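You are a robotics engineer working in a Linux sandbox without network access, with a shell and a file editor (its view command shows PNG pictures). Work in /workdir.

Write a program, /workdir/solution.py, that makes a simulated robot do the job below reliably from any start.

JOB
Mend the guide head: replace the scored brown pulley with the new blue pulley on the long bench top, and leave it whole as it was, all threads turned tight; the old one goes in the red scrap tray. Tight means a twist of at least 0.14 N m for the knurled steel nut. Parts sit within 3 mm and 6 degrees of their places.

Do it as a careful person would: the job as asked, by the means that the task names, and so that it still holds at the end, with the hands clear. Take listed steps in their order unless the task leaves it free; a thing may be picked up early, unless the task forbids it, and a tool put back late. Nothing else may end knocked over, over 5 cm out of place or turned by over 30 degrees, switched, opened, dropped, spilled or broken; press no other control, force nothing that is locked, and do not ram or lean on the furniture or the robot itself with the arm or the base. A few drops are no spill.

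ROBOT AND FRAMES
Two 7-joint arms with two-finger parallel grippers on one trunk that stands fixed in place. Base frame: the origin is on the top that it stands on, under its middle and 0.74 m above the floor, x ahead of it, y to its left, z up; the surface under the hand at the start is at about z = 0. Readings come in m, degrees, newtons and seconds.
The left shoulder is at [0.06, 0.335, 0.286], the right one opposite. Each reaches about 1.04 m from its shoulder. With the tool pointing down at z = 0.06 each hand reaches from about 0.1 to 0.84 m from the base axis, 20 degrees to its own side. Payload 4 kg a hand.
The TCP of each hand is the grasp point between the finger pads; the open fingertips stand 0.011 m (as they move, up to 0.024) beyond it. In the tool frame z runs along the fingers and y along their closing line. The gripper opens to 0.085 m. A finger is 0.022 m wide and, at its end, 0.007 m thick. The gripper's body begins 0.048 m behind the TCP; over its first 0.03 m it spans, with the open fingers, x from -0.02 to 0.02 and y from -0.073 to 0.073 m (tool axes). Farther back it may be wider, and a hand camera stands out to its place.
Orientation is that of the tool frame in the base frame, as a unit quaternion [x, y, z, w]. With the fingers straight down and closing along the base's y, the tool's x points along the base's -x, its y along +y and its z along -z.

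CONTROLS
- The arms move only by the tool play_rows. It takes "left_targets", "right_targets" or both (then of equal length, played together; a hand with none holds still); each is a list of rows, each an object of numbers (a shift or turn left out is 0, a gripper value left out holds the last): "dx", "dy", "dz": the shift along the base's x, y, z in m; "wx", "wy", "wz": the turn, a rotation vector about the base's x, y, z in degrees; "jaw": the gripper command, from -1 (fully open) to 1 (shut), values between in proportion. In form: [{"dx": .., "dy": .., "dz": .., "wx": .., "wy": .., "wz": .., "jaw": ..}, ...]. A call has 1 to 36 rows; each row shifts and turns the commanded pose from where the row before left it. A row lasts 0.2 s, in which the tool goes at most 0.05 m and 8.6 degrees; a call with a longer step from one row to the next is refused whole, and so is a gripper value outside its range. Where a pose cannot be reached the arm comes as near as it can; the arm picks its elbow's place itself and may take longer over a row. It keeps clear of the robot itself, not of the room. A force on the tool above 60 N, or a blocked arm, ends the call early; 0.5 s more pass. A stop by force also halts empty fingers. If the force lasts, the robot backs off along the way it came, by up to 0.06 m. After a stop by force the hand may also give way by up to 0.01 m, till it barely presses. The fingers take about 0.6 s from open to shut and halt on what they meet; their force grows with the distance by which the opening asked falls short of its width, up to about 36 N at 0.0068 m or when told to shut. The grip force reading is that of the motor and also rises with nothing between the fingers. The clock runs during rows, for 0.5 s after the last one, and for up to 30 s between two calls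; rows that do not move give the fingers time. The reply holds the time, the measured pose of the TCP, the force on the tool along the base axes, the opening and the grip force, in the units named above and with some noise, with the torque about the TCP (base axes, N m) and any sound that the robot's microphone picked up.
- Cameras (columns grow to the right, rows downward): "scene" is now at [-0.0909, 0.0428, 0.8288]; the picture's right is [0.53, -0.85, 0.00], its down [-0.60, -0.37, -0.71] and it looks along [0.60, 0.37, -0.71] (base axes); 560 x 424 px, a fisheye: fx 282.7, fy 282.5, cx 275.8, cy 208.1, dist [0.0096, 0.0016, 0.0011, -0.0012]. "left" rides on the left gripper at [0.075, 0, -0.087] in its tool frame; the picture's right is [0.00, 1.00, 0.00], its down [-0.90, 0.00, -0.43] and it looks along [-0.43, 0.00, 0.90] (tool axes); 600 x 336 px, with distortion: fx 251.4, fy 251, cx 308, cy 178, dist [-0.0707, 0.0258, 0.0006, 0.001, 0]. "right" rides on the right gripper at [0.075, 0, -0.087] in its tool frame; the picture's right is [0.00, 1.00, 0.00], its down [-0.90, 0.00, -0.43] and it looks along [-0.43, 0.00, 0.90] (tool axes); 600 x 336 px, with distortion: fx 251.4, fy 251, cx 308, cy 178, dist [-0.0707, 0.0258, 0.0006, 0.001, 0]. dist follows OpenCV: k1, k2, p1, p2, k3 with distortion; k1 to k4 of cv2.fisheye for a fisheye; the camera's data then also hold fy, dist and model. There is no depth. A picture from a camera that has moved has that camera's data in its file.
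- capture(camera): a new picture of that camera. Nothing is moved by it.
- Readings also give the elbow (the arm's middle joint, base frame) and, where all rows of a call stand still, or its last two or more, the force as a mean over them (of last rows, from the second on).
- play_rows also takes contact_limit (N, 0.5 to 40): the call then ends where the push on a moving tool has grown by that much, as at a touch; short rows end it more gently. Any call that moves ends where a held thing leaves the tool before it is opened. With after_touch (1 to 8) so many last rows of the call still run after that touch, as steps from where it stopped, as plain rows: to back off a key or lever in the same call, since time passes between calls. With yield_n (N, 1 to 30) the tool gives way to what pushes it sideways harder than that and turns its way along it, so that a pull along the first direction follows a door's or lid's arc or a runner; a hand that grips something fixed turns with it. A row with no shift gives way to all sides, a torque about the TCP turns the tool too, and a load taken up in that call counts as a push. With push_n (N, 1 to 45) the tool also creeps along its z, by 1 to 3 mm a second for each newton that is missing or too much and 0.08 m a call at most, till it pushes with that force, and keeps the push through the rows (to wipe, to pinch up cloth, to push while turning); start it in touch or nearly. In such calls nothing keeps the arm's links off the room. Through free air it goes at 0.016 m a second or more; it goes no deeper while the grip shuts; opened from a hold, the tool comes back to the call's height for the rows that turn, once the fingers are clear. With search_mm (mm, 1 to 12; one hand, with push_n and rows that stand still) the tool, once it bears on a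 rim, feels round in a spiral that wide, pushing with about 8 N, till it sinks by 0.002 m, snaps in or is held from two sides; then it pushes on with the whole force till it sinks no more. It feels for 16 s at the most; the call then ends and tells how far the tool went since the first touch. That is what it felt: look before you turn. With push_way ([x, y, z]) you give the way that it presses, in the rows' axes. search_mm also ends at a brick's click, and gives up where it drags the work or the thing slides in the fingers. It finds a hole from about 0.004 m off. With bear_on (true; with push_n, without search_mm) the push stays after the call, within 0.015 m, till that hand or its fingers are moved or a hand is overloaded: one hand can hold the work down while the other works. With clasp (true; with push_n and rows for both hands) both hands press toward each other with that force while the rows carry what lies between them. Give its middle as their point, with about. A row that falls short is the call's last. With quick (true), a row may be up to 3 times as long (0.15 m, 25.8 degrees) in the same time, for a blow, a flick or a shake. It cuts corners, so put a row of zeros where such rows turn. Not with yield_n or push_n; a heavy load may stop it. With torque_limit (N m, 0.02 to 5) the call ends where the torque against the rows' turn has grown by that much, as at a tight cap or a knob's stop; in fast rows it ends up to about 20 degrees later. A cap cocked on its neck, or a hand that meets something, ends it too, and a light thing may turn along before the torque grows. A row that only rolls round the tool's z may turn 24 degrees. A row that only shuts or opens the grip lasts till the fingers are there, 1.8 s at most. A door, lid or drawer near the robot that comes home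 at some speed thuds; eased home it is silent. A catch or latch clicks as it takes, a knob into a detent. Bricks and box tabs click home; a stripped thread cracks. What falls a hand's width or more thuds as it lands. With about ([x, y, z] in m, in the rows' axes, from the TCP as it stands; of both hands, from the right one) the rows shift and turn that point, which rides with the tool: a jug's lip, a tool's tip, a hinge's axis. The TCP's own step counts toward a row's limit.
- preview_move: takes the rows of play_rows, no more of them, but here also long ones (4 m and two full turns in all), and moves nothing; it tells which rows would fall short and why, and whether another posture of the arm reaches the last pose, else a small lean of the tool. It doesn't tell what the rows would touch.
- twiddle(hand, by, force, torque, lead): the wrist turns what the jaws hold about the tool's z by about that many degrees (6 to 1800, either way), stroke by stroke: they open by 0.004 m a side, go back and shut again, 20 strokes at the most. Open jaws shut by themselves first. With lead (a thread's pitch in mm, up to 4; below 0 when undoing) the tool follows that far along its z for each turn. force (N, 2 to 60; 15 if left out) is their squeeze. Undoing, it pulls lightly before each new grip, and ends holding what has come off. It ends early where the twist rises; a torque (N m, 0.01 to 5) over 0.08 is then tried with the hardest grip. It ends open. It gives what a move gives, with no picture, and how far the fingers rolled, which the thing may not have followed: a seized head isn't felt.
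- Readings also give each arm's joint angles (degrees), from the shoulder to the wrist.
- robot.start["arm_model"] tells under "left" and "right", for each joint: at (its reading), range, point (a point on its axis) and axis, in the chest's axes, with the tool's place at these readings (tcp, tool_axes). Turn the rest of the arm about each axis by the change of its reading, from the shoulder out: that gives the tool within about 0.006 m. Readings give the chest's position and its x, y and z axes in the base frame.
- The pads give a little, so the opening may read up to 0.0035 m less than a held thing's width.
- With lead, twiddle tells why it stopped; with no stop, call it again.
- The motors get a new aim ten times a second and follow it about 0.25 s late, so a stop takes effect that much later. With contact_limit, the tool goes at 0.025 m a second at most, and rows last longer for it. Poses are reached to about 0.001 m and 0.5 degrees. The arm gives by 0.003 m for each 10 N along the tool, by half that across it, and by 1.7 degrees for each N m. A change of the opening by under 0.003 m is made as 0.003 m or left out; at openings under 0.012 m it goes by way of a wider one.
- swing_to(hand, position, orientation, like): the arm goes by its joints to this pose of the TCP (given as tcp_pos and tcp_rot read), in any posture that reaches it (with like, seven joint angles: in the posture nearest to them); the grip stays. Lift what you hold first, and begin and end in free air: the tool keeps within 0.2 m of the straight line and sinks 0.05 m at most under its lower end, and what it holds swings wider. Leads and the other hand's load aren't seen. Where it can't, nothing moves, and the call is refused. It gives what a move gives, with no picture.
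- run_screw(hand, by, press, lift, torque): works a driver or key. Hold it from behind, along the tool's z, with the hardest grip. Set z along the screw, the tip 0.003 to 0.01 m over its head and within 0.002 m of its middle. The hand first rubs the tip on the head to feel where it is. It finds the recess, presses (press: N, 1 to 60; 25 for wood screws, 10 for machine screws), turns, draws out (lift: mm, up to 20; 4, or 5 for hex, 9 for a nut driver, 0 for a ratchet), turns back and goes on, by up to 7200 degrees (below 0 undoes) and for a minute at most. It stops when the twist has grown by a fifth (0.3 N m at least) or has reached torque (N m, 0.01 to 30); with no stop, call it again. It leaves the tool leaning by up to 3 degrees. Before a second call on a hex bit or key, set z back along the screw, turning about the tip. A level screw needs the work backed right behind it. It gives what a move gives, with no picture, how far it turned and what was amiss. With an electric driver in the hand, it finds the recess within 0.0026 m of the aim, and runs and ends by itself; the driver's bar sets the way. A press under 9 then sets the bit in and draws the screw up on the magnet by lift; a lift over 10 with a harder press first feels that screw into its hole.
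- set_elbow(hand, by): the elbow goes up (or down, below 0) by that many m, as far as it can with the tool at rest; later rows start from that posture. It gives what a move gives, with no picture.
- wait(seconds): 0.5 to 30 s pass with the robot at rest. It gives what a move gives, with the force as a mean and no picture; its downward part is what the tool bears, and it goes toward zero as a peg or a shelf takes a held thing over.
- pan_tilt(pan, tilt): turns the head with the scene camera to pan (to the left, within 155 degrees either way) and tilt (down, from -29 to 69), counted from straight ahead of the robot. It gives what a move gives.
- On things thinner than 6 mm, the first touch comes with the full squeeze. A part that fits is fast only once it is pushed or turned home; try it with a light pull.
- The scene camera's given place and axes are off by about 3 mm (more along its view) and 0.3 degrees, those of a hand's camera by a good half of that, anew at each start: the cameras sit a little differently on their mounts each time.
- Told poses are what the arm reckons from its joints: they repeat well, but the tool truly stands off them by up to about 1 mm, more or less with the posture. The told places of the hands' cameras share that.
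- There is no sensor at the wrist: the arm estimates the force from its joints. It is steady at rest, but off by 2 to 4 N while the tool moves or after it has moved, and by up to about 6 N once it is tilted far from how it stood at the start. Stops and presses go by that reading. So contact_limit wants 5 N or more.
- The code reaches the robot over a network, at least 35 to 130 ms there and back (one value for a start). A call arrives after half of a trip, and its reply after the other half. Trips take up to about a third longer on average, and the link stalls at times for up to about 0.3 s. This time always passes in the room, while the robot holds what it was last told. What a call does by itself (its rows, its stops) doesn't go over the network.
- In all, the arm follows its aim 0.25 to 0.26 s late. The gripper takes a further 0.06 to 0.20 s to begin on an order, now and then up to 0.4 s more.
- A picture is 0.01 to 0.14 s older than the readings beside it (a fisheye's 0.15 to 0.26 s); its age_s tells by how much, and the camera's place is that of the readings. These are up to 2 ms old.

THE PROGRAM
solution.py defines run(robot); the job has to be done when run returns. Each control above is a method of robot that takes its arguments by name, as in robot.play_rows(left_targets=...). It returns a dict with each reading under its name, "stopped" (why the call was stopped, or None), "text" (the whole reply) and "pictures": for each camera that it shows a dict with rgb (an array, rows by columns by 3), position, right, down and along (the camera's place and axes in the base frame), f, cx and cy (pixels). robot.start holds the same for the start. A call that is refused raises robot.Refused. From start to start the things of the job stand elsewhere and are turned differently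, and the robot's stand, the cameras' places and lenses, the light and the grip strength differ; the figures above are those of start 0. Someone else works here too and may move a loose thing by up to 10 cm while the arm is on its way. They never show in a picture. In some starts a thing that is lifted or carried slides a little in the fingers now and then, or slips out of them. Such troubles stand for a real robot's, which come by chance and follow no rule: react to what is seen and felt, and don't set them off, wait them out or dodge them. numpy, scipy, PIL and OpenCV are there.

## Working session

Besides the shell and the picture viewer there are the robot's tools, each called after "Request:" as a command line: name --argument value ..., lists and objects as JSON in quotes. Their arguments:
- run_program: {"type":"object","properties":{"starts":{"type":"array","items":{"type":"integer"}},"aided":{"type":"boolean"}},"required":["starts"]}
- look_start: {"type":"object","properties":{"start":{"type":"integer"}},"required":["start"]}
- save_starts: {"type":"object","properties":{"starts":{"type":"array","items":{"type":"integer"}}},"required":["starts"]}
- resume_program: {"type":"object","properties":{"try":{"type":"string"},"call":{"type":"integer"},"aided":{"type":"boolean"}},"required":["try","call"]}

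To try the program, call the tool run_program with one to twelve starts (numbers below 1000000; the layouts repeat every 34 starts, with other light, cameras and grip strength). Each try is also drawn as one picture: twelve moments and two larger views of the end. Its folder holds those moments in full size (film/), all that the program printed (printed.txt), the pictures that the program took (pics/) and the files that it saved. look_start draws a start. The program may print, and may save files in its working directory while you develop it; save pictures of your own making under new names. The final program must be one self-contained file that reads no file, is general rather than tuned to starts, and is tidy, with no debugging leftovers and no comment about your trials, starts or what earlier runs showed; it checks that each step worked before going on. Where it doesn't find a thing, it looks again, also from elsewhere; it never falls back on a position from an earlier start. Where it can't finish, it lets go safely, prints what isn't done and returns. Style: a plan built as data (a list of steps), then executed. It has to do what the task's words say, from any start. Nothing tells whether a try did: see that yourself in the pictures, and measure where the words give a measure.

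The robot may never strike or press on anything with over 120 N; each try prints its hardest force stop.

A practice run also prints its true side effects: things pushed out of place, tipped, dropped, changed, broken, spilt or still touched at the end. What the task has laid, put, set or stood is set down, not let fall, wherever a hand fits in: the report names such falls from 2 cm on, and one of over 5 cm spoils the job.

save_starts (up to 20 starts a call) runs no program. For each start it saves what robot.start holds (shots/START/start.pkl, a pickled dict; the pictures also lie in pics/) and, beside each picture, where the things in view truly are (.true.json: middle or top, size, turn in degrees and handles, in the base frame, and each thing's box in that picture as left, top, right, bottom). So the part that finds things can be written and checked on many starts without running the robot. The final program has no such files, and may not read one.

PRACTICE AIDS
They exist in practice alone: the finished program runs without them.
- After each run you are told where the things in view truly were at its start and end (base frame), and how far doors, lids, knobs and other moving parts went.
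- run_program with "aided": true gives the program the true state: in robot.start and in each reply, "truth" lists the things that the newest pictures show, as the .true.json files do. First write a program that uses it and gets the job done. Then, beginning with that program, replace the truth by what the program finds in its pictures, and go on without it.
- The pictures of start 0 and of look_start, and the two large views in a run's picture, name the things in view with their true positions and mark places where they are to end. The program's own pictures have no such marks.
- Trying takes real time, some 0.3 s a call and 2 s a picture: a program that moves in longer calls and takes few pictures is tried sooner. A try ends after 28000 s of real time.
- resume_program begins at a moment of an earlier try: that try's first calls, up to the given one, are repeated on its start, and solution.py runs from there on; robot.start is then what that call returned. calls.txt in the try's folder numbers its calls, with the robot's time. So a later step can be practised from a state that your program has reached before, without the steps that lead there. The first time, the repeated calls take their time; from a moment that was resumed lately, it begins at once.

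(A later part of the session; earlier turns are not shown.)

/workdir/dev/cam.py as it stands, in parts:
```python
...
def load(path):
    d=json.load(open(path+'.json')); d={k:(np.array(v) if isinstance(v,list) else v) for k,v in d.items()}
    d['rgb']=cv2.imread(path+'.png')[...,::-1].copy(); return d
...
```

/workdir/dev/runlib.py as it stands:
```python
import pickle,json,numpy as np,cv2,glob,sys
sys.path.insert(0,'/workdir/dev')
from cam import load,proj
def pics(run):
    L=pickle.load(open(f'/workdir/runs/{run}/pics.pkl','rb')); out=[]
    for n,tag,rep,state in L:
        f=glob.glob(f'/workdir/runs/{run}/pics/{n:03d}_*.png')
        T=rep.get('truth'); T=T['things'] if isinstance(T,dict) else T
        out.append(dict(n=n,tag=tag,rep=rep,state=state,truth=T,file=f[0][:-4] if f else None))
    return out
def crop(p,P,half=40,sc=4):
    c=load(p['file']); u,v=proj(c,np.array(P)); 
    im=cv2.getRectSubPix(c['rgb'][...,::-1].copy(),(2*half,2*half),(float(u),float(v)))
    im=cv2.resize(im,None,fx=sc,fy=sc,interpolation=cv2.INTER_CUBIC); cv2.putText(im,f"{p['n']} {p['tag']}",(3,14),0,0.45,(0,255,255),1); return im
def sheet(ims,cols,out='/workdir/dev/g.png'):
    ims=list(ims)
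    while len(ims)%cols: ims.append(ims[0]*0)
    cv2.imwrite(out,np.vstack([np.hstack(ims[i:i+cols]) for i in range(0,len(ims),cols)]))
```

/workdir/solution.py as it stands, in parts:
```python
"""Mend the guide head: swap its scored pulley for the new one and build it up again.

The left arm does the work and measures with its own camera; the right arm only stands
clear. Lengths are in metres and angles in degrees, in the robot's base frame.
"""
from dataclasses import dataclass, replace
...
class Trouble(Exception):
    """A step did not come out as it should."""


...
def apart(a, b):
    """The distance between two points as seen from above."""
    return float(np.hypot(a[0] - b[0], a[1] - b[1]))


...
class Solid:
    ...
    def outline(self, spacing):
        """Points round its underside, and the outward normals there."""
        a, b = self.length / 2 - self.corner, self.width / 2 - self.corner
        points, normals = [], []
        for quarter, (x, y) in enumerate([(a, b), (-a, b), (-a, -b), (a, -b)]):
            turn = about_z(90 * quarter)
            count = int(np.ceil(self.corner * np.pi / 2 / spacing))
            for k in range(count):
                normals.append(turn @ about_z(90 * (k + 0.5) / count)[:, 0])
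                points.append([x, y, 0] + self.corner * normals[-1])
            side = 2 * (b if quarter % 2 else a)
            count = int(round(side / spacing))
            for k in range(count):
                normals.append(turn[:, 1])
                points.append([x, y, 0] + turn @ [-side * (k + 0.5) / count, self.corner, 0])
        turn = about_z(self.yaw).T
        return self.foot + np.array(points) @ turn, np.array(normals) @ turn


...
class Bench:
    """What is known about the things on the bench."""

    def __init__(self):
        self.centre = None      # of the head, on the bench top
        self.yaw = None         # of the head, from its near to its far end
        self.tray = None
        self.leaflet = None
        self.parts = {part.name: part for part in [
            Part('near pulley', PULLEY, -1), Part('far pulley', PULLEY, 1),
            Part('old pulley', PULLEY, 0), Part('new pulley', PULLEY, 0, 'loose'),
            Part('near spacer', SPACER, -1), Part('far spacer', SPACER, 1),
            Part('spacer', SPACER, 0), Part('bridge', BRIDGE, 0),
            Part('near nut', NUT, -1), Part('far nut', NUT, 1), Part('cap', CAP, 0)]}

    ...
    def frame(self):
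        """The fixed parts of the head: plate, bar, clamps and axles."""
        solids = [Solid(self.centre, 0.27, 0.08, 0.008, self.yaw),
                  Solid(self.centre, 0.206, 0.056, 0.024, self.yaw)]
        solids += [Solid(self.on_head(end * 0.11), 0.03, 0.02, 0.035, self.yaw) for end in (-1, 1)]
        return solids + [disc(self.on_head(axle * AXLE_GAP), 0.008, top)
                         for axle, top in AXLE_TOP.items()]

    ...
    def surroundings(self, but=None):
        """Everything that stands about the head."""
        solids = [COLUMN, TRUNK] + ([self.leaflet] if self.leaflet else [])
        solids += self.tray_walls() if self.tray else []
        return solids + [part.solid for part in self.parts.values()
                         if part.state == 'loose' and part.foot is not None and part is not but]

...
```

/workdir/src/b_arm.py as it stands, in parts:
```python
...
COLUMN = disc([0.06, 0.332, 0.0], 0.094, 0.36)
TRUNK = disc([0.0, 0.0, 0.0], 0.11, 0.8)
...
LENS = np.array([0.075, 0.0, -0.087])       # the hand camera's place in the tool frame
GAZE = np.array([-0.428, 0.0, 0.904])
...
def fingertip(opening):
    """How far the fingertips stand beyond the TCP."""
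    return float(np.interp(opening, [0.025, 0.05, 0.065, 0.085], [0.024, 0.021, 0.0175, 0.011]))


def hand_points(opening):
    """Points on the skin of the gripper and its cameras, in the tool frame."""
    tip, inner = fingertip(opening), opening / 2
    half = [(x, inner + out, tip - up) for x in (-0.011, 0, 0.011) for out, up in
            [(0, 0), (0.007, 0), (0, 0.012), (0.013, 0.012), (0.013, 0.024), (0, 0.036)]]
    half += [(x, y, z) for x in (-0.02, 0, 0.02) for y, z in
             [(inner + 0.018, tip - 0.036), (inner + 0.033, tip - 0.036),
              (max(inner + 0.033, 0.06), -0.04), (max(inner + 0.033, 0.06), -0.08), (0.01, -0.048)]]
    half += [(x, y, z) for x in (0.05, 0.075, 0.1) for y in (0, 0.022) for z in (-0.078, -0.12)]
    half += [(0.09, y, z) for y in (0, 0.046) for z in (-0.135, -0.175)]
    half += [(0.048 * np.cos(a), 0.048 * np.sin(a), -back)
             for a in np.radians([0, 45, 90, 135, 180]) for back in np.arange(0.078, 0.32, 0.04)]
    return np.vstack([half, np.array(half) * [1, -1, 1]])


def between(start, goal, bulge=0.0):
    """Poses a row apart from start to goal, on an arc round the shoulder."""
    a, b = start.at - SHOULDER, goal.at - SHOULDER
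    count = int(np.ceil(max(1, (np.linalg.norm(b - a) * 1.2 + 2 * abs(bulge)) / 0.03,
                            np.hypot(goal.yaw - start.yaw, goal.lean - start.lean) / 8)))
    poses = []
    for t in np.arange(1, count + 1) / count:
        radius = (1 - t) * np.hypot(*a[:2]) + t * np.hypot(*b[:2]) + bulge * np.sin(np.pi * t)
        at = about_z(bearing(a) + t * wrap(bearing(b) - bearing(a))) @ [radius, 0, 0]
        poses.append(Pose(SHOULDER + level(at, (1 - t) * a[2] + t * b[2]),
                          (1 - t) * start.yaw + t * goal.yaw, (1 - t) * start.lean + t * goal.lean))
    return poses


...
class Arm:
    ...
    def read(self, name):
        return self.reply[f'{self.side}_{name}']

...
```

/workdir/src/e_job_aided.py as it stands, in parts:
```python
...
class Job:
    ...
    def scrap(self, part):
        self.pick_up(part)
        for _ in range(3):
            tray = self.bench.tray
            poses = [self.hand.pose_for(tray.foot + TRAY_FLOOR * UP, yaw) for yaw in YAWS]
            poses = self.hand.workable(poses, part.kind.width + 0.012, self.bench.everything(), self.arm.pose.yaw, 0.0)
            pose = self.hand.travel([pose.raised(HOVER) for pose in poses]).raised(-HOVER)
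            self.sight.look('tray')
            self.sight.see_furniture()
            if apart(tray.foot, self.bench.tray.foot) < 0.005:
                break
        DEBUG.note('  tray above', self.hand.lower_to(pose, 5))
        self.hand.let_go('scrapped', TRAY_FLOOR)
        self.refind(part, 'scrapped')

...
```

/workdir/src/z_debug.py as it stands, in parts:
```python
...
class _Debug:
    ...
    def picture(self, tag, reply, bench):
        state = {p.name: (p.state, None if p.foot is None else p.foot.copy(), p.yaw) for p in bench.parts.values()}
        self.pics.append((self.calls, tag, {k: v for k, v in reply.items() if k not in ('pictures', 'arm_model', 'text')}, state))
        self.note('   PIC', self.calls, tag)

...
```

View /workdir/dev/g.png

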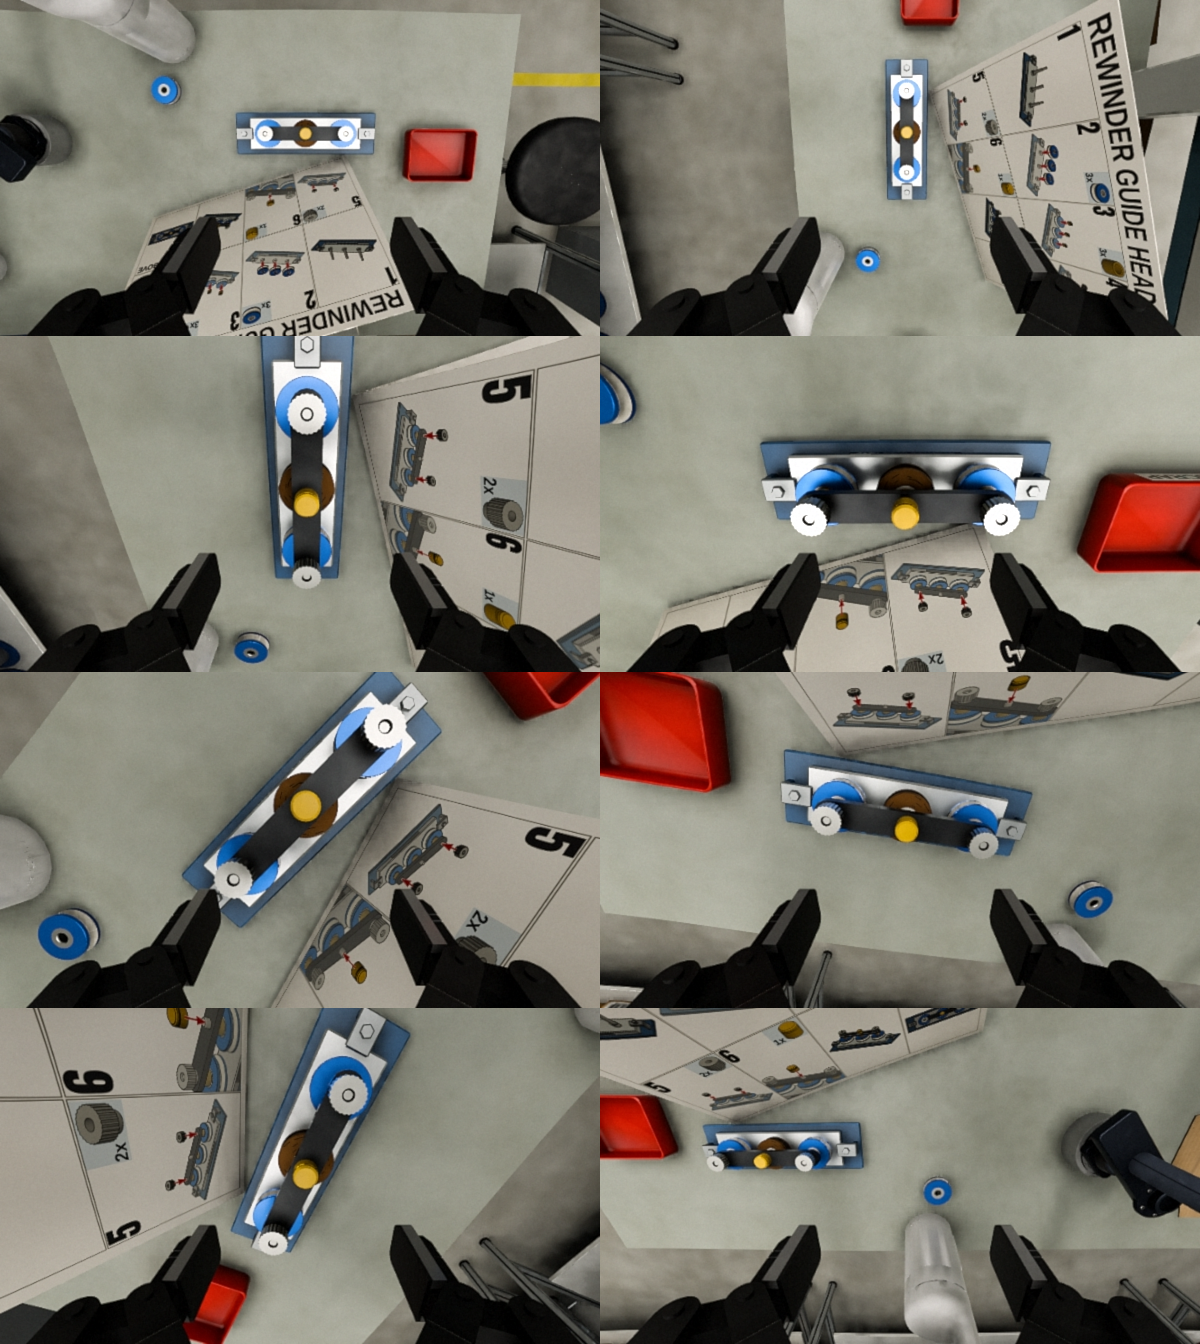

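```bash
cd /workdir; ls runs/014_start0/pics | grep png | tr '\n' ' '; echo; ls runs/015_start12/pics | grep -c png; grep -c PIC runs/015_start12/log.txt;  grep PIC runs/014_start0/log.txt | awk '{printf "%s ",$2}'
```

```text
000_left.png 000_right.png 000_scene.png 005_scene.png 007_left.png 009_left.png 013_left.png 016_left.png 019_left.png 023_left.png 026_left.png 030_left.png 032_left.png 036_left.png 041_left.png 045_left.png 096_left.png 099_left.png 104_left.png 107_left.png 152_left.png 156_left.png 160_left.png 163_left.png 165_left.png 169_left.png 173_left.png 177_left.png 180_left.png 184_left.png 186_left.png 189_left.png 193_left.png 196_left.png 200_left.png 202_left.png 205_left.png 209_left.png 212_left.png 216_left.png 218_left.png 221_left.png 224_left.png 228_left.png 230_left.png 233_left.png 237_left.png 239_left.png 241_left.png 245_left.png 247_left.png 250_left.png 254_left.png 256_left.png 258_left.png 261_left.png 263_left.png 267_left.png 271_left.png 273_left.png 275_left.png 278_left.png 280_left.png 283_left.png 286_left.png 291_left.png 292_left.png 
77
74
4 6 8 11 14 17 20 23 26 28 31 35 38 74 77 81 84 120 124 128 131 133 136 140 144 147 150 152 155 159 162 165 167 170 174 177 180 182 185 188 191 193 196 200 202 204 207 209 212 216 218 220 223 225 228 232 234 236 239 241 244 247 251 252 
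```

```bash
cd /workdir; python3 - <<'E'
s=open('dev/runlib.py').read()
s=s.replace("""    for n,tag,rep,state in L:
        f=glob.glob(f'/workdir/runs/{run}/pics/{n:03d}_*.png')
""","""    F=sorted([f for f in glob.glob(f'/workdir/runs/{run}/pics/*.png') if not f.split('/')[-1].startswith('000')],key=lambda f:int(f.split('/')[-1].split('_')[0]))
    assert len(F)==len(L),(len(F),len(L))
    for (n,tag,rep,state),f in zip(L,F):
        f=[f]
""")
open('dev/runlib.py','w').write(s)
E
python3 - <<'E' && echo ok
import sys; sys.path.insert(0,'/workdir/dev')
from runlib import *
ims=[]
P=pics('014_start0')
for p in P:
    if p['n'] in (247,251): ims.append(crop(p,[0.327,0.189,0.012],30,5)); print([t for t in p['truth'] if 'nut' in t['name']][-1])
    if p['n'] in (239,241,244): ims.append(crop(p,[0.318,0.191,0.009],30,5))
P=pics('015_start33')
for p in P[-2:-1]: ims.append(crop(p,[0.43,0.215,0.009],30,5))
P=pics('015_start12')
for p in P:
    if p['tag'] in('low:cap','low:spacer','low:new pulley','gripped:spacer','gripped:cap','low:bridge') and p['state'][p['tag'].split(':')[1]][0]=='loose':
        n=p['tag'].split(':')[1]; ims.append(crop(p,p['state'][n][1]+[0,0,0.01],50,3))
sheet(ims,4)
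E
```

```text
{'name': 'knurled steel nut', 'centre': [0.327, 0.189, 0.012], 'size': [0.025, 0.025, 0.018], 'yaw': -113.0, 'tilt': 49, 'foot_top_z': [-0.007, 0.03]}
{'name': 'knurled steel nut', 'centre': [0.327, 0.189, 0.012], 'size': [0.025, 0.025, 0.018], 'yaw': -113.0, 'tilt': 49, 'foot_top_z': [-0.007, 0.03]}
ok
```

View /workdir/dev/g.png

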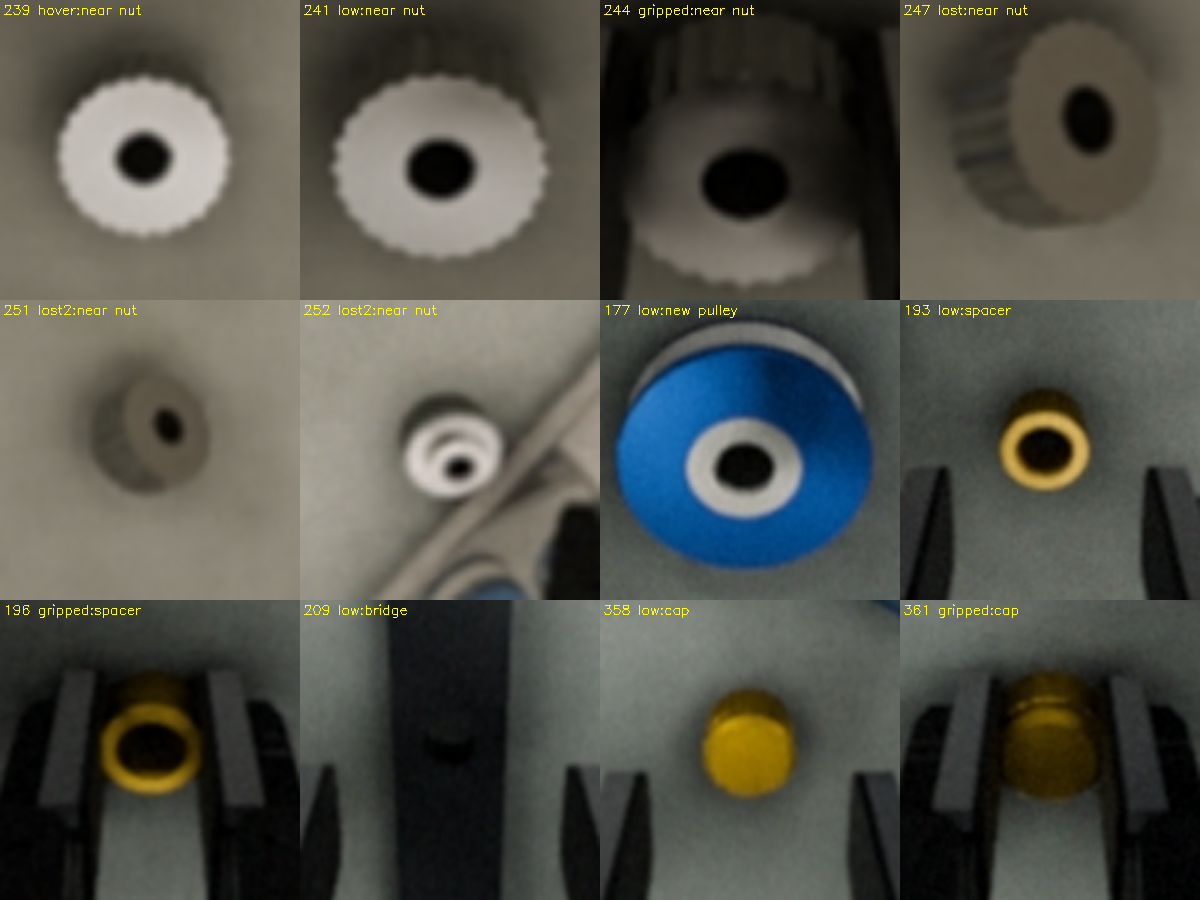

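```bash
cd /workdir; python3 - <<'E'
import sys; sys.path.insert(0,'/workdir/dev')
from runlib import *
from scipy.spatial.transform import Rotation as R
N={'cap':'cap','near nut':'nut','far nut':'nut','bridge':'bridge','spacer':'spacer','old pulley':'brown','new pulley':'blue'}
for run in ['014_start0']+sorted(x.split('/')[-1] for x in glob.glob('runs/015_*')):
    last={}
    out=[]
    for p in pics(run):
        if ':' not in p['tag']: continue
        t,n=p['tag'].split(':')
        if t not in('gripped','lifted','carried','over'): continue
        tcp=np.array(p['rep']['left_tcp_pos']); A=R.from_quat(p['rep']['left_tcp_rot']).as_matrix()
        c=[x for x in p['truth'] if N[n] in x['name'] and 'centre' in x]
        if not c: continue
        x=min(c,key=lambda x:np.linalg.norm(x['centre']-tcp)); q=(x['centre']-tcp)@A*1e3
        if t=='gripped' or (t=='lifted' and 'nut' in n): last[n]=q
        elif n in last and (np.abs(q-last[n]).max()>1.6 or x['tilt']>1): out.append(f"{p['n']} {p['tag']} d={np.round(q-last[n],1)} tilt {x['tilt']}")
    print(run,out)
E
grep -h "seat \|searched\|on after\|off after" runs/015_start*/log.txt | sed 's/^ *//' | sort | tr '\n' ';' | cut -c1-2500
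```

```text
off after turns 6.1111;off after turns 6.1111;off after turns 6.2222;off after turns 6.2222;off after turns 6.2222;off after turns 6.2222;off after turns 6.2222;off after turns 6.2222;off after turns 6.2222;off after turns 6.2222;off after turns 6.2222;off after turns 6.2222;off after turns 6.2222;off after turns 6.2222;off after turns 6.2222;off after turns 6.2222;off after turns 6.2222;off after turns 6.2222;off after turns 6.2222;off after turns 6.2222;off after turns 6.2222;off after turns 6.2222;off after turns 6.2222;off after turns 6.2222;on after turns 6.0333 stops 2;on after turns 6.0363 stops 2;on after turns 6.0392 stops 2;on after turns 6.0398 stops 2;on after turns 6.0494 stops 2;on after turns 6.056 stops 2;on after turns 6.083 stops 2;on after turns 6.1056 stops 2;searched near nut above -0.0001;seat bridge above 0.0;seat bridge above 0.0002;seat bridge above 0.0003;seat bridge above 0.0005;seat bridge above 0.0007;seat cap above None;seat cap above None;seat cap above None;seat cap above None;seat far nut above 0.0003;seat far nut above 0.0009;seat far nut above 0.001;seat far nut above 0.0023;seat near nut above 0.0001;seat near nut above 0.0004;seat near nut above 0.0007;seat near nut above 0.0085;seat new pulley above -0.0002;seat new pulley above -0.0003;seat new pulley above -0.0003;seat new pulley above 0.0003;seat new pulley above 0.0004;seat spacer above -0.0;seat spacer above -0.0008;seat spacer above 0.0001;seat spacer above 0.0004;seat spacer above 0.0005;Traceback (most recent call last):
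  File "<stdin>", line 12, in <module>
KeyError: 'left_tcp_pos'
```

```bash
cd /workdir; cat >> dev/runlib.py <<'E'
def tool_of(c):
    y=c['right']; x=-0.903*c['down']-0.430*c['along']; x/=np.linalg.norm(x); z=np.cross(x,y); A=np.array([x,y,z]).T
    return c['position']-A@[0.075,0,-0.087],A
N={'cap':'cap','near nut':'nut','far nut':'nut','bridge':'bridge','spacer':'spacer','old pulley':'brown','new pulley':'blue'}
E
python3 - <<'E'
import sys; sys.path.insert(0,'/workdir/dev')
from runlib import *
for run in ['014_start0']+sorted(x.split('/')[-1] for x in glob.glob('runs/015_*')):
    last={}
    out=[]
    for p in pics(run):
        if ':' not in p['tag']: continue
        t,n=p['tag'].split(':')
        if t not in('gripped','lifted','carried','over','missed'): continue
        tcp,A=tool_of(load(p['file']))
        c=[x for x in p['truth'] if N[n] in x['name'] and 'centre' in x]
        if not c: continue
        x=min(c,key=lambda x:np.linalg.norm(x['centre']-tcp)); q=(x['centre']-tcp)@A*1e3
        if t=='gripped' or (t=='lifted' and 'nut' in n): last[n]=q
        elif n in last and (np.abs(q-last[n]).max()>1.6 or x['tilt']>1): out.append(f"{p['n']} {p['tag']} d={np.round(q-last[n],1)} tilt {x['tilt']}")
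    print(run,out)
E
grep -B8 -A4 "above 0.0085" runs/015_start*/log.txt | cut -c1-330 | cut -d- -f2-
```

```text
014_start0 []
015_start1 []
015_start10 []
015_start12 ['216 over:bridge d=[0.7 1.8 0.2] tilt 0']
015_start15 []
015_start18 []
015_start2 ['31 carried:cap d=[ 1.9 -0.3  0.2] tilt 0', '138 carried:bridge d=[-0.4  1.7  0.9] tilt 0']
015_start21 []
015_start24 []
015_start27 []
015_start33 []
015_start5 []
015_start9 ['31 carried:cap d=[ 0.7  0.8 -2.3] tilt 0']
   PIC 225 low:near nut
   226 t427.1 n6 [0.2759, 0.1765, 0.0285] y-134.8 l-0.0 F [1.6, 0.0, 3.3] Tz 0.12 w 0.0411 0.2 j7 -111.8 el 0.6458 {'contact_limit': 8} 
   227 t428.3 n1 [0.2763, 0.1762, 0.0287] y-134.8 l0.0 F [0.8, 0.1, 1.8] Tz 0.12 w 0.0249 33.9 j7 -111.8 el 0.6459  
   PIC 228 gripped:near nut
   229 t430.1 n6 [0.2765, 0.1756, 0.0691] y-135.0 l0.0 F [0.1, 0.0, -0.7] Tz -0.01 w 0.0249 33.9 j7 -105.7 el 0.6701  
   231 t433.1 n12 [0.2858, 0.3002, 0.1252] y-70.0 l0.0 F [0.4, 0.4, -0.9] Tz 0.07 w 0.0249 33.2 j7 -121.4 el 0.7021  
   PIC 232 over:near nut
   233 t434.9 n8 [0.2862, 0.3001, 0.114] y-70.2 l-0.0 F [1.0, 0.8, 1.1] Tz 0.17 w 0.0249 33.6 j7 -122.6 el 0.6989 {'contact_limit': 8} ["stopped in row 6 (left hand): the force on the tool changed by as much as was asked; the commanded pose now lies on the row's line, as far along as the tool got"]
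runs/015_start12/log.txt:  seat near nut above 0.0085
   PIC 234 missed:near nut
   235 t439.9 n3 [0.2845, 0.3009, 0.1054] y-70.0 l-1.2 F [1.2, 1.3, 2.1] Tz 0.01 w 0.0244 33.6 j7 -120.3 el 0.697 {'push_n': 10, 'search_mm': 5} ['the left tool went since the first touch: [-0.002, 0.0005, -0.0084]', 'stopped in row 3 (left hand): it sank and bears again, or is held from two sides; the c
   236 t441.0 n2 [0.2845, 0.3009, 0.1054] y-70.0 l-1.2 F [1.1, 1.1, 1.7] Tz 0.01 w 0.0244 33.3 j7 -120.3 el 0.697 {'contact_limit': 8} ["stopped in row 2 (left hand): the force on the tool changed by as much as was asked; the commanded pose now lies on the row's line, as far along as the tool got"]
  searched near nut above -0.0001
```

```bash
cd /workdir/src; cat > a_base.py <<'E'
"""Mend the guide head: swap its scored pulley for the new one and build it up again.

The left arm does the work and measures with its own camera; the right arm only stands
clear. Lengths are in metres and angles in degrees, in the robot's base frame.
"""
from dataclasses import dataclass, field, replace
from functools import lru_cache
from itertools import islice, product

import cv2
import numpy as np
from scipy.optimize import least_squares
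from scipy.spatial.transform import Rotation

UP = np.array([0.0, 0.0, 1.0])


class Trouble(Exception):
    """A step did not come out as it should."""


# ------------------------------------------------------------------------------ geometry

def about_z(angle):
    c, s = np.cos(np.radians(angle)), np.sin(np.radians(angle))
    return np.array([[c, -s, 0.0], [s, c, 0.0], [0.0, 0.0, 1.0]])


def about_y(angle):
    c, s = np.cos(np.radians(angle)), np.sin(np.radians(angle))
    return np.array([[c, 0.0, s], [0.0, 1.0, 0.0], [-s, 0.0, c]])


def wrap(angle, period=360.0):
    return (angle + period / 2) % period - period / 2


def bearing(vector):
    return float(np.degrees(np.arctan2(vector[1], vector[0])))


def level(point, z=0.0):
    return np.array([point[0], point[1], z])


def apart(a, b):
    """The distance between two points as seen from above."""
    return float(np.hypot(a[0] - b[0], a[1] - b[1]))


def unit(vectors):
    return vectors / (np.linalg.norm(vectors, axis=-1, keepdims=True) + 1e-12)


@dataclass(frozen=True, eq=False)
class Solid:
    """A prism with rounded corners; `foot` is the middle of its underside."""
    foot: np.ndarray
    length: float
    width: float
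    height: float
    axes: np.ndarray = field(default_factory=lambda: np.eye(3))
    corner: float = 0.0
    slope: float = 0.0      # how far its long sides lean in, per unit of height

    def distance(self, points):
        q = (points - self.foot) @ self.axes
        x = np.abs(q[..., 0]) - self.length / 2 + self.corner
        y = np.abs(q[..., 1]) - self.width / 2 + self.corner + self.slope * q[..., 2]
        y = y / np.hypot(1.0, self.slope)
        side = np.hypot(np.maximum(x, 0), np.maximum(y, 0)) + np.minimum(np.maximum(x, y), 0)
        side = side - self.corner
        cover = np.abs(q[..., 2] - self.height / 2) - self.height / 2
        return (np.hypot(np.maximum(side, 0), np.maximum(cover, 0))
                + np.minimum(np.maximum(side, cover), 0))

    def outline(self, spacing):
        """Points round its underside, and the outward normals there."""
        a, b = self.length / 2 - self.corner, self.width / 2 - self.corner
        points, normals = [], []
        for quarter, (x, y) in enumerate([(a, b), (-a, b), (-a, -b), (a, -b)]):
            turn = about_z(90 * quarter)
            count = int(np.ceil(self.corner * np.pi / 2 / spacing))
            for k in range(count):
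                normals.append(turn @ about_z(90 * (k + 0.5) / count)[:, 0])
                points.append([x, y, 0] + self.corner * normals[-1])
            side = 2 * (b if quarter % 2 else a)
            count = int(round(side / spacing))
            for k in range(count):
                normals.append(turn[:, 1])
                points.append([x, y, 0] + turn @ [-side * (k + 0.5) / count, self.corner, 0])
        return self.foot + np.array(points) @ self.axes.T, np.array(normals) @ self.axes.T

    def rims(self, spacing):
        """Points round its underside and round its top."""
        lower = self.outline(spacing)[0]
        return np.vstack([lower, lower + self.height * self.axes[:, 2]])

    def moved(self, shift, axes):
        return replace(self, foot=shift + axes @ self.foot, axes=axes @ self.axes)


def disc(foot, diameter, height):
    return Solid(np.asarray(foot, float), diameter, diameter, height, corner=diameter / 2)


def distances(solids, points, within=0.05):
    """How far each point is from the nearest solid, told exactly up to `within`."""
    least = np.full(points.shape[:-1], within)
    flat = points.reshape(-1, 3)
    low, high = flat.min(axis=0), flat.max(axis=0)
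    for solid in solids:
        reach = np.linalg.norm([solid.length / 2, solid.width / 2, solid.height]) + within
        if np.linalg.norm(solid.foot - np.clip(solid.foot, low, high)) < reach:
            least = np.minimum(least, solid.distance(points))
    return least


# ------------------------------------------------------------------ the head and its parts

@dataclass(frozen=True, eq=False)
class Kind:
    """The shape of a part, about its own middle, and how it is fitted and held."""
    length: float
    width: float
    height: float
    colour: str
    seat: float             # height of its underside when it is fitted
    toe: float              # how far above its underside the fingertips hold it
    upper: tuple = ()       # circles on its upper face, as (offset along it, diameter)
    lower: tuple = ()       # circles on its lower face
    collar: tuple = ()      # diameter and height of a narrower foot

    @property
    def reversible(self):
        return self.upper == self.lower and not self.collar

    @property
    def oblong(self):
        return self.length > self.width

    @property
    def tiers(self):
        foot, step = -UP * self.height / 2, self.collar[1] if self.collar else 0.0
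        body = Solid(foot + step * UP, self.length, self.width, self.height - step,
                     corner=self.width / 2)
        return [body] + ([disc(foot, *self.collar)] if self.collar else [])


AXLE_GAP = 0.066
AXLE_TOP = {-1: 0.084, 0: 0.0775, 1: 0.084}
HUB = ((0.0, 0.022), (0.0, 0.0105))
HOLES = tuple((axle * AXLE_GAP, 0.0095) for axle in AXLE_TOP)
PULLEY = Kind(0.050, 0.050, 0.018, 'blue', 0.030, 0.003, HUB, HUB)
SCORED = replace(PULLEY, colour='brown')
SPACER = Kind(0.018, 0.018, 0.012, 'yellow', 0.048, 0.0015, ((0.0, 0.0115),), ((0.0, 0.0115),))
BRIDGE = Kind(0.164, 0.024, 0.009, 'black', 0.060, 0.0015, HOLES, HOLES)
NUT = Kind(0.0245, 0.0245, 0.018, 'steel', 0.069, 0.005, ((0.0, 0.0074),), ((0.0, 0.0074),),
           (0.015, 0.0055))
CAP = Kind(0.0185, 0.0185, 0.015, 'yellow', 0.069, 0.003, (), ((0.0, 0.009),))
PITCH = 0.00125
THREAD_TURNS = 6.0
TRAY_SIZE = (0.13, 0.10, 0.035)
TRAY_FLOOR = 0.004
LEAFLET_SIZE = (0.42, 0.193, 0.265)
LEAFLET_SLOPE = 0.36


@dataclass(eq=False)
class Part:
    name: str
    kind: Kind
    axle: int                   # -1 near, 0 middle, 1 far
    state: str = 'fitted'       # or 'loose', 'held', 'lost', 'scrapped'
    centre: np.ndarray = None
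    axes: np.ndarray = field(default_factory=lambda: np.eye(3))

    @property
    def solids(self):
        return [tier.moved(self.centre, self.axes) for tier in self.kind.tiers]

    @property
    def tilt(self):
        return float(np.degrees(np.arccos(np.clip(self.axes[2, 2], -1, 1))))


class Bench:
    """What is known about the things on the bench."""

    def __init__(self):
        self.centre, self.axes = None, None     # of the head; its x runs to the far end
        self.tray = None
        self.leaflet = None
        self.parts = {part.name: part for part in [
            Part('near pulley', PULLEY, -1), Part('far pulley', PULLEY, 1),
            Part('old pulley', SCORED, 0), Part('new pulley', PULLEY, 0, 'lost'),
            Part('near spacer', SPACER, -1), Part('far spacer', SPACER, 1),
            Part('spacer', SPACER, 0), Part('bridge', BRIDGE, 0),
            Part('near nut', NUT, -1), Part('far nut', NUT, 1), Part('cap', CAP, 0)]}

    @property
    def yaw(self):
        return bearing(self.axes[:, 0])

    def on_head(self, along, across=0.0, z=0.0):
        return self.centre + self.axes @ [along, across, z]

    def seat_of(self, part):
        """Where the middle of a part belongs."""
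        return self.on_head(part.axle * AXLE_GAP, z=part.kind.seat + part.kind.height / 2)

    def put_head(self, centre, yaw):
        self.centre, self.axes = centre, about_z(yaw)
        for part in self.those('fitted'):
            part.centre, part.axes = self.seat_of(part), self.axes

    def those(self, *states):
        return [part for part in self.parts.values() if part.state in states]

    def frame(self):
        """The fixed parts of the head: plate, bar, clamps and axles."""
        solids = [Solid(self.centre, 0.27, 0.08, 0.008, self.axes),
                  Solid(self.centre, 0.206, 0.056, 0.024, self.axes)]
        solids += [Solid(self.on_head(end * 0.11), 0.03, 0.02, 0.035, self.axes) for end in (-1, 1)]
        return solids + [disc(self.on_head(axle * AXLE_GAP), 0.008, top)
                         for axle, top in AXLE_TOP.items()]

    def tray_walls(self):
        length, width, height = TRAY_SIZE
        walls = [wall for side in (-0.5, 0.5) for wall in (
            Solid(np.array([side * length, 0, 0]), 0.005, width, height),
            Solid(np.array([0, side * width, 0]), length, 0.005, height))]
        return [wall.moved(self.tray.foot, self.tray.axes) for wall in walls]

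    def surroundings(self, but=None):
        """Everything that stands about the head."""
        solids = [COLUMN, TRUNK] + ([self.leaflet] if self.leaflet else [])
        solids += self.tray_walls() if self.tray else []
        return solids + [solid for part in self.those('loose', 'scrapped') if part is not but
                         for solid in part.solids]

    def head(self, but=None):
        if self.centre is None:
            return []
        return self.frame() + [solid for part in self.those('fitted') if part is not but
                               for solid in part.solids]

    def everything(self, but=None):
        return self.surroundings(but) + self.head(but)
E
cat > c_view.py <<'E'


# ------------------------------------------------------------------------------- pictures

class View:
    """A picture from the hand camera, with its edges and the means to project into it."""

    def __init__(self, picture, opening, mount):
        self.picture, self.mount = picture, mount
        self.colour = cv2.GaussianBlur(picture['rgb'].astype(np.float32), (0, 0), 0.8)
        light = cv2.GaussianBlur(self.colour.mean(axis=2), (0, 0), 3)[..., None] + 25
        gx, gy = (cv2.Sobel(self.colour, -1, *d) / (8 * light) for d in ((1, 0), (0, 1)))
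        self.edges = np.dstack([(a * b).mean(axis=2) for a, b in ((gx, gx), (gx, gy), (gy, gy))])
        self.free = np.zeros(light.shape[:2], np.float32)
        self.free[3:-3, 3:-3] = 1
        self.mask_fingers(opening)

    def mask_fingers(self, opening):
        """Strike out the pixels that show the gripper itself."""
        skin = hand_points(opening)
        skin = skin[(skin[:, 0] < 0.03) & (skin[:, 2] > -0.06) & (np.abs(skin[:, 1]) >= opening / 2)]
        lens_axes = np.array([[0, 1, 0], np.cross(GAZE, [0, 1, 0]), GAZE])
        for side in (-1, 1):
            finger = self.through_lens((skin[skin[:, 1] * side > 0] - LENS) @ lens_axes.T)
            hull = cv2.convexHull(finger.astype(np.int32))
            cv2.fillConvexPoly(self.free, hull, 0)
            cv2.polylines(self.free, [hull], True, 0, 12)

    @property
    def camera(self):
        """Place and axes of the camera, corrected by what is known of its mount."""
        told = np.array([self.picture[axis] for axis in ('right', 'down', 'along')], float)
        turn = Rotation.from_rotvec(self.mount[3:], degrees=True).as_matrix()
        return np.array(self.picture['position']) + self.mount[:3] @ told, turn @ told

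    def through_lens(self, seen):
        p = self.picture
        k1, k2, p1, p2, k3 = p['dist']
        depth = np.maximum(seen[..., 2], 0.005)
        x, y = seen[..., 0] / depth, seen[..., 1] / depth
        r2 = np.minimum(x * x + y * y, 2.5)
        scale = 1 + r2 * (k1 + r2 * (k2 + r2 * k3))
        x, y = (x * scale + 2 * p1 * x * y + p2 * (r2 + 2 * x * x),
                y * scale + 2 * p2 * x * y + p1 * (r2 + 2 * y * y))
        return np.stack([p['f'] * x + p['cx'], p['fy'] * y + p['cy']], axis=-1)

    def pixels(self, points):
        place, axes = self.camera
        return self.through_lens((points - place) @ axes.T)

    def rays(self, pixels):
        p = self.picture
        matrix = np.array([[p['f'], 0, p['cx']], [0, p['fy'], p['cy']], [0, 0, 1]])
        flat = cv2.undistortPoints(pixels.reshape(-1, 1, 2), matrix, np.array(p['dist'], float))
        return unit(np.column_stack([flat[:, 0], np.ones(len(flat))]) @ self.camera[1])

    def sees(self, points, solids):
        """Which of the points are in the picture with none of the solids before them."""
        seen = sample(self.free, self.pixels(points)) > 0.9
        toward = unit(self.camera[0] - points[seen])[:, None]
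        steps = np.r_[0.0015, 0.004:0.1:0.007, 0.11:0.26:0.03][:, None]
        if seen.any():
            line_of_sight = points[seen][:, None] + steps * toward
            seen[seen] = distances(solids, line_of_sight, 0.0).min(axis=1) > -0.0004
        return seen

    def edge_strength(self, pixels, normals):
        """How strong the edges are that run across these normals."""
        xx, xy, yy = np.moveaxis(sample(self.edges, pixels), -1, 0)
        nx, ny = normals[..., 0], normals[..., 1]
        across = np.maximum(xx * nx * nx + 2 * xy * nx * ny + yy * ny * ny, 0)
        return np.maximum(np.sqrt(across) - np.sqrt(np.maximum(xx + yy - across, 0)), 0)

    def likeness(self, colour):
        """For each pixel, from 0 to 1, how much it looks like a part of that colour."""
        red, green, blue = np.moveaxis(np.log(self.colour + 12), -1, 0)
        grey = self.colour.mean(axis=2)
        bright = np.log((grey + 12) / (cv2.medianBlur(grey.astype(np.uint8), 61) + 12.0))
        value = {'blue': blue - red - 0.2,
                 'yellow': green - blue - np.maximum(red - green - 0.3, 0) * 2 - 0.2,
                 'brown': np.minimum(green - blue, 2 * (red - green)) - 0.15,
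                 'red': red - np.maximum(green, blue) - 0.4,
                 'black': -bright - 0.4,
                 'steel': 2 * np.abs(bright) - np.abs(red - blue) - 0.1}[colour]
        return np.clip(value / 0.4, 0, 1).astype(np.float32)


def sample(image, pixels):
    flat = pixels.reshape(-1, 2).astype(np.float32)
    padded = np.vstack([flat, np.zeros((1024 - len(flat) % 1024, 2), np.float32)])
    values = cv2.remap(image, padded.reshape(-1, 1024, 2), None, cv2.INTER_LINEAR)
    return values.reshape(len(padded), -1)[:len(flat)].reshape(pixels.shape[:-1] + image.shape[2:])


class Drawing:
    """The lines of a thing that can show in a picture, as points in its own frame.

    Each point has the direction of its line and the normals of the two faces that meet
    there. A crease shows if either faces the camera, a round wall where only one does.
    """

    def __init__(self, solids, circles=(), spacing=0.003, rims_only=False):
        self.solids, rows = solids, []
        for solid in solids:
            axis, rise = solid.axes[:, 2], solid.axes[:, 2] * solid.height
            for point, normal in zip(*solid.outline(spacing)):
                run = np.cross(axis, normal)
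                rows.append((point + rise, run, axis, axis if rims_only else normal, True))
                if not rims_only:
                    rows.append((point, run, -axis, normal, True))
                    half = run * spacing / solid.width
                    rows += [(point + rise * part, axis, normal - half, normal + half, False)
                             for part in (0.2, 0.5, 0.8) if solid.length == solid.width]
        for middle, diameter, face in circles:
            for point, normal in zip(*disc(middle, diameter, 0).outline(spacing * 0.6)):
                rows.append((point, np.cross(UP, normal), face, face, True))
        self.points, self.runs, self.first, self.second, self.crease = map(np.array, zip(*rows))

    def showing(self, view, centre, axes):
        """Which points the thing itself lets the camera see."""
        toward = unit((view.camera[0] - centre) @ axes - self.points)
        first, second = (self.first * toward).sum(axis=1), (self.second * toward).sum(axis=1)
        shows = np.where(self.crease, np.maximum(first, second) > 0.1, first * second < 0)
        if len(self.solids) > 1:
            steps = np.r_[0.0015, 0.004:0.08:0.005][:, None]
            line_of_sight = self.points[shows][:, None] + steps * toward[shows][:, None]
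            shows[shows] = distances(self.solids, line_of_sight, 0.0).min(axis=1) > -0.0004
        return shows

    def lines(self, view, centre, axes, others=None):
        """The points that show, in its own frame, and their lines' normals in the picture."""
        shows = self.showing(view, centre, axes)
        if others is not None:
            shows[shows] = view.sees(centre + self.points[shows] @ axes.T, others)
        placed = centre + self.points[shows] @ axes.T
        run = view.pixels(placed + 0.001 * self.runs[shows] @ axes.T) - view.pixels(placed)
        return self.points[shows], unit(run[:, ::-1] * [1, -1])

    def match(self, views, centres, axes, others=None):
        """For each centre, the summed evidence of the pictures' edges for this drawing."""
        total = np.zeros(len(centres))
        for view in views:
            points, normals = self.lines(view, centres.mean(axis=0), axes, others)
            pixels = view.pixels(centres[:, None] + points @ axes.T)
            strength = view.edge_strength(pixels, normals)
            total += (sample(view.free, pixels) * (strength / (strength + 0.02) - 0.4)).sum(axis=1)
        return total


@lru_cache(maxsize=None)
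def drawing_of(kind, rims_only=False):
    circles = [(np.array([offset, 0, side * kind.height / 2]), diameter, side * UP)
               for side, marks in ((1, kind.upper), (-1, kind.lower)) for offset, diameter in marks]
    return Drawing(kind.tiers, circles, 0.0025 if kind.length < 0.03 else 0.005, rims_only)


def nearest_edges(view, pixels, normals, reach):
    """The edge pixel that is met along each normal, and how far it can be trusted."""
    steps = np.arange(-reach, reach + 0.1, 0.5)
    strength = view.edge_strength(pixels[:, None] + steps[:, None] * normals[:, None], normals[:, None])
    peaks = np.zeros_like(strength)
    before, middle, after = strength[:, :-2], strength[:, 1:-1], strength[:, 2:]
    peaks[:, 1:-1] = middle * ((middle >= before) & (middle > after))
    best = np.clip((peaks * np.exp(-(steps / reach) ** 2)).argmax(axis=1), 1, len(steps) - 2)
    rows = np.arange(len(best))
    a, b, c = (strength[rows, best + k] for k in (-1, 0, 1))
    offset = steps[best] + 0.5 * np.clip((a - c) / (2 * (a - 2 * b + c) - 1e-9), -0.5, 0.5)
    return pixels + offset[:, None] * normals, peaks[rows, best] / (peaks[rows, best] + 0.04)


def fit(drawing, views, place, start, spread, others=(), reaches=(3, 2, 2), slides=None):
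    """Adjust the numbers that `place` turns into a centre and axes till the drawing lies
    on the pictures' edges. Returns them and the share of its points that found an edge."""
    numbers = np.array(start, float)
    for reach in reaches:
        centre, axes = place(numbers)
        found = []
        for view, slide in zip(views, slides or [0] * len(views)):
            points, normals = drawing.lines(view, centre, axes, others)
            pixels = view.pixels(centre + points @ axes.T) + slide
            found.append((view, points, normals, *nearest_edges(view, pixels, normals, reach)))
        slides = None

        def misses(numbers):
            centre, axes = place(numbers)
            return np.concatenate(
                [((view.pixels(centre + points @ axes.T) - edge) * normals).sum(axis=1) * trust
                 for view, points, normals, edge, trust in found] + [(numbers - start) / spread])

        numbers = least_squares(misses, numbers, loss='soft_l1', f_scale=0.3, x_scale=spread,
                                diff_step=None, max_nfev=12).x
    trust = np.concatenate([item[-1] for item in found])
    good = (trust > 0.25) & (np.abs(misses(numbers)[:len(trust)]) < trust)
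    return numbers, good.sum() / max(len(trust), 20)
E
python3 - <<'E'
s=open('b_arm.py').read()
old=s[s.index("def hand_points"):s.index("def between")]
new='''@lru_cache(maxsize=None)
def hand_points(opening):
    """Points on the skin of the gripper and its cameras, in the tool frame."""
    tip, inner = fingertip(opening), opening / 2
    outer = max(inner + 0.033, 0.06)
    boxes = [((-0.011, 0.011), (inner, inner + 0.007), (tip, tip)),
             ((-0.011, 0.011), (inner, inner + 0.013), (tip - 0.036, tip - 0.012)),
             ((-0.02, 0.02), (inner + 0.01, inner + 0.033), (tip - 0.036, tip - 0.036)),
             ((-0.02, 0.02), (outer, outer), (-0.085, -0.035)),
             ((-0.02, 0.02), (0.0, outer), (-0.048, -0.048)),
             ((0.04, 0.1), (0.0, 0.022), (-0.078, -0.078)),
             ((0.1, 0.1), (0.0, 0.022), (-0.12, -0.09)),
             ((0.09, 0.09), (0.0, 0.046), (-0.175, -0.135))]
    half = [point for box in boxes for point in product(
        *(np.linspace(low, high, int(np.ceil((high - low) / 0.0125)) + 1) for low, high in box))]
    half += [(0.048 * np.cos(a), 0.048 * np.sin(a), -back)
             for a in np.radians(range(0, 181, 30)) for back in np.arange(0.078, 0.32, 0.03)]
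    return np.vstack([half, np.array(half) * [1, -1, 1]])


'''
s=s.replace(old,new)
open('b_arm.py','w').write(s)
E
cat > ../dev/env.py <<'E'
import sys,time; sys.path.insert(0,'/workdir/dev')
from runlib import *
from runlib import load as loadpic
import os
for _f in ['a_base','b_arm','c_view','c_sight','d_hand','e_job']:
    if os.path.exists(f'/workdir/src/{_f}.py') and not (_f in os.environ.get('SKIP','')):
        exec(compile(open(f'/workdir/src/{_f}.py').read(),f'/workdir/src/{_f}.py','exec'))
np.set_printoptions(suppress=True,linewidth=170,precision=4)
RUNS=['014_start0']+sorted(x.split('/')[-1] for x in glob.glob('/workdir/runs/015_*'))
def things(P,word):
    return [t for p in P for t in p['truth'] if word in t['name'] and 'centre' in t]
def true_head(P):
    c=about_z(-45)@things(P[:3],'bridge')[0]['centre']; return level(about_z(45)@np.round(c,2))
def overlay(view,px,sc=2,col=(0,0,255),im=None):
    if im is None:
        im=view.picture['rgb'][...,::-1].copy(); im[view.free<.5]//=2; im[view.free<.5,1]+=30
        im=cv2.resize(im,None,fx=sc,fy=sc,interpolation=cv2.INTER_CUBIC)
    for u,v in px:
        if abs(u)<2000 and abs(v)<2000: cv2.circle(im,(int(round((u+.5)*sc-.5)),int(round((v+.5)*sc-.5))),1,col,-1)
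    return im
E
cd ..; cat > dev/t_cal.py <<'E'
exec(open('/workdir/dev/env.py').read())
def head_drawing(b):
    b0=Bench(); b0.put_head(np.zeros(3),0)
    solids=[p.solids[0] for p in b0.those('fitted') if p.kind is not SPACER]
    return Drawing(solids,[],0.004,True)
D=head_drawing(None)
ims=[]
for run in RUNS:
    P=pics(run); mount=np.zeros(6); c0=true_head(P)
    V=[View(loadpic(p['file']),0.085,mount) for p in P if p['tag'] in('c1','c2','c3','c4')]
    t=time.time()
    start=np.r_[c0+[0.002,-0.002,0],46,np.zeros(6)]
    def place(x):
        mount[:]=x[4:]; return x[:3],about_z(x[3])
    slides=[]
    for v in V:
        c,a=place(start); pts,n=D.lines(v,c,a,[]); px=v.pixels(c+pts@a.T)
        g=np.array(list(product(range(-14,15),repeat=2))); s=v.edge_strength(px+g[:,None],n); slides.append(g[(s/(s+.04)).sum(1).argmax()])
    x,q=fit(D,V,place,start,np.array([.01,.01,.001,2,.003,.003,.003,.3,.3,.3]),reaches=(5,3,2,2),slides=slides)
    print(run,'head err mm',((x[:3]-c0)*1e3).round(2),'yaw',round(x[3],2),'mount',(x[4:7]*1e3).round(1),x[7:].round(2),'q',round(q,2),'t',round(time.time()-t,1))
    if run==sys.argv[1]:
        c,a=place(x)
        for v in V: ims.append(overlay(v,v.pixels(c+D.lines(v,c,a,[])[0]@a.T))[:,250:950])
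sheet(ims,2)
E
SKIP=d_hand python3 dev/t_cal.py 015_start12
```

```text
014_start0 head err mm [-0.38  0.26 -2.02] yaw 45.13 mount [0.4 0.4 1.5] [ 0.24 -0.09  0.04] q 0.78 t 0.1
015_start1 head err mm [-0.51  0.11 -1.81] yaw 45.12 mount [-0.7 -0.4  0.9] [ 0.28 -0.3   0.08] q 0.73 t 0.2
015_start10 head err mm [-0.34  0.09 -1.59] yaw 45.18 mount [-0.4  1.4  2.9] [ 0.2  -0.18  0.07] q 0.72 t 0.1
015_start12 head err mm [-0.73 -0.1   0.08] yaw 45.45 mount [-0.8  0.4 -4.8] [ 0.13 -0.26  0.43] q 0.78 t 0.1
015_start15 head err mm [-1.08 -0.32 -0.8 ] yaw 44.86 mount [0.1 1.5 3.7] [ 0.33 -0.08 -0.11] q 0.8 t 0.1
015_start18 head err mm [-0.01 -0.06 -1.67] yaw 45.14 mount [-1.9 -1.1 -1.3] [ 0.06 -0.42  0.04] q 0.79 t 0.1
015_start2 head err mm [ 0.73 -0.04 -0.98] yaw 45.0 mount [-0.3 -0.8  2.2] [ 0.16 -0.21  0.28] q 0.81 t 0.1
015_start21 head err mm [ 0.09 -0.22  0.44] yaw 45.17 mount [ 0.3 -0.   0.1] [ 0.23 -0.09  0.17] q 0.79 t 0.1
015_start24 head err mm [-0.26  0.18  0.23] yaw 46.2 mount [-0.6  0.4 -5.3] [ 0.34 -0.55  0.5 ] q 0.81 t 0.1
015_start27 head err mm [ 0.31  0.05 -0.47] yaw 45.16 mount [-1.3 -0.9  4.5] [ 0.17 -0.12  0.31] q 0.82 t 0.1
015_start33 head err mm [ 0.35 -0.11 -0.24] yaw 44.93 mount [-1.7 -2.3 -5.4] [ 0.42 -0.04 -0.02] q 0.76 t 0.1
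015_start5 head err mm [ 0.32 -0.38 -0.65] yaw 45.12 mount [-1.  -0.8  1.8] [ 0.47 -0.12  0.04] q 0.79 t 0.1
015_start9 head err mm [ 0.41 -0.38 -0.3 ] yaw 45.11 mount [ 1.  -0.6 -2.6] [ 0.06 -0.32  0.01] q 0.82 t 0.1
```

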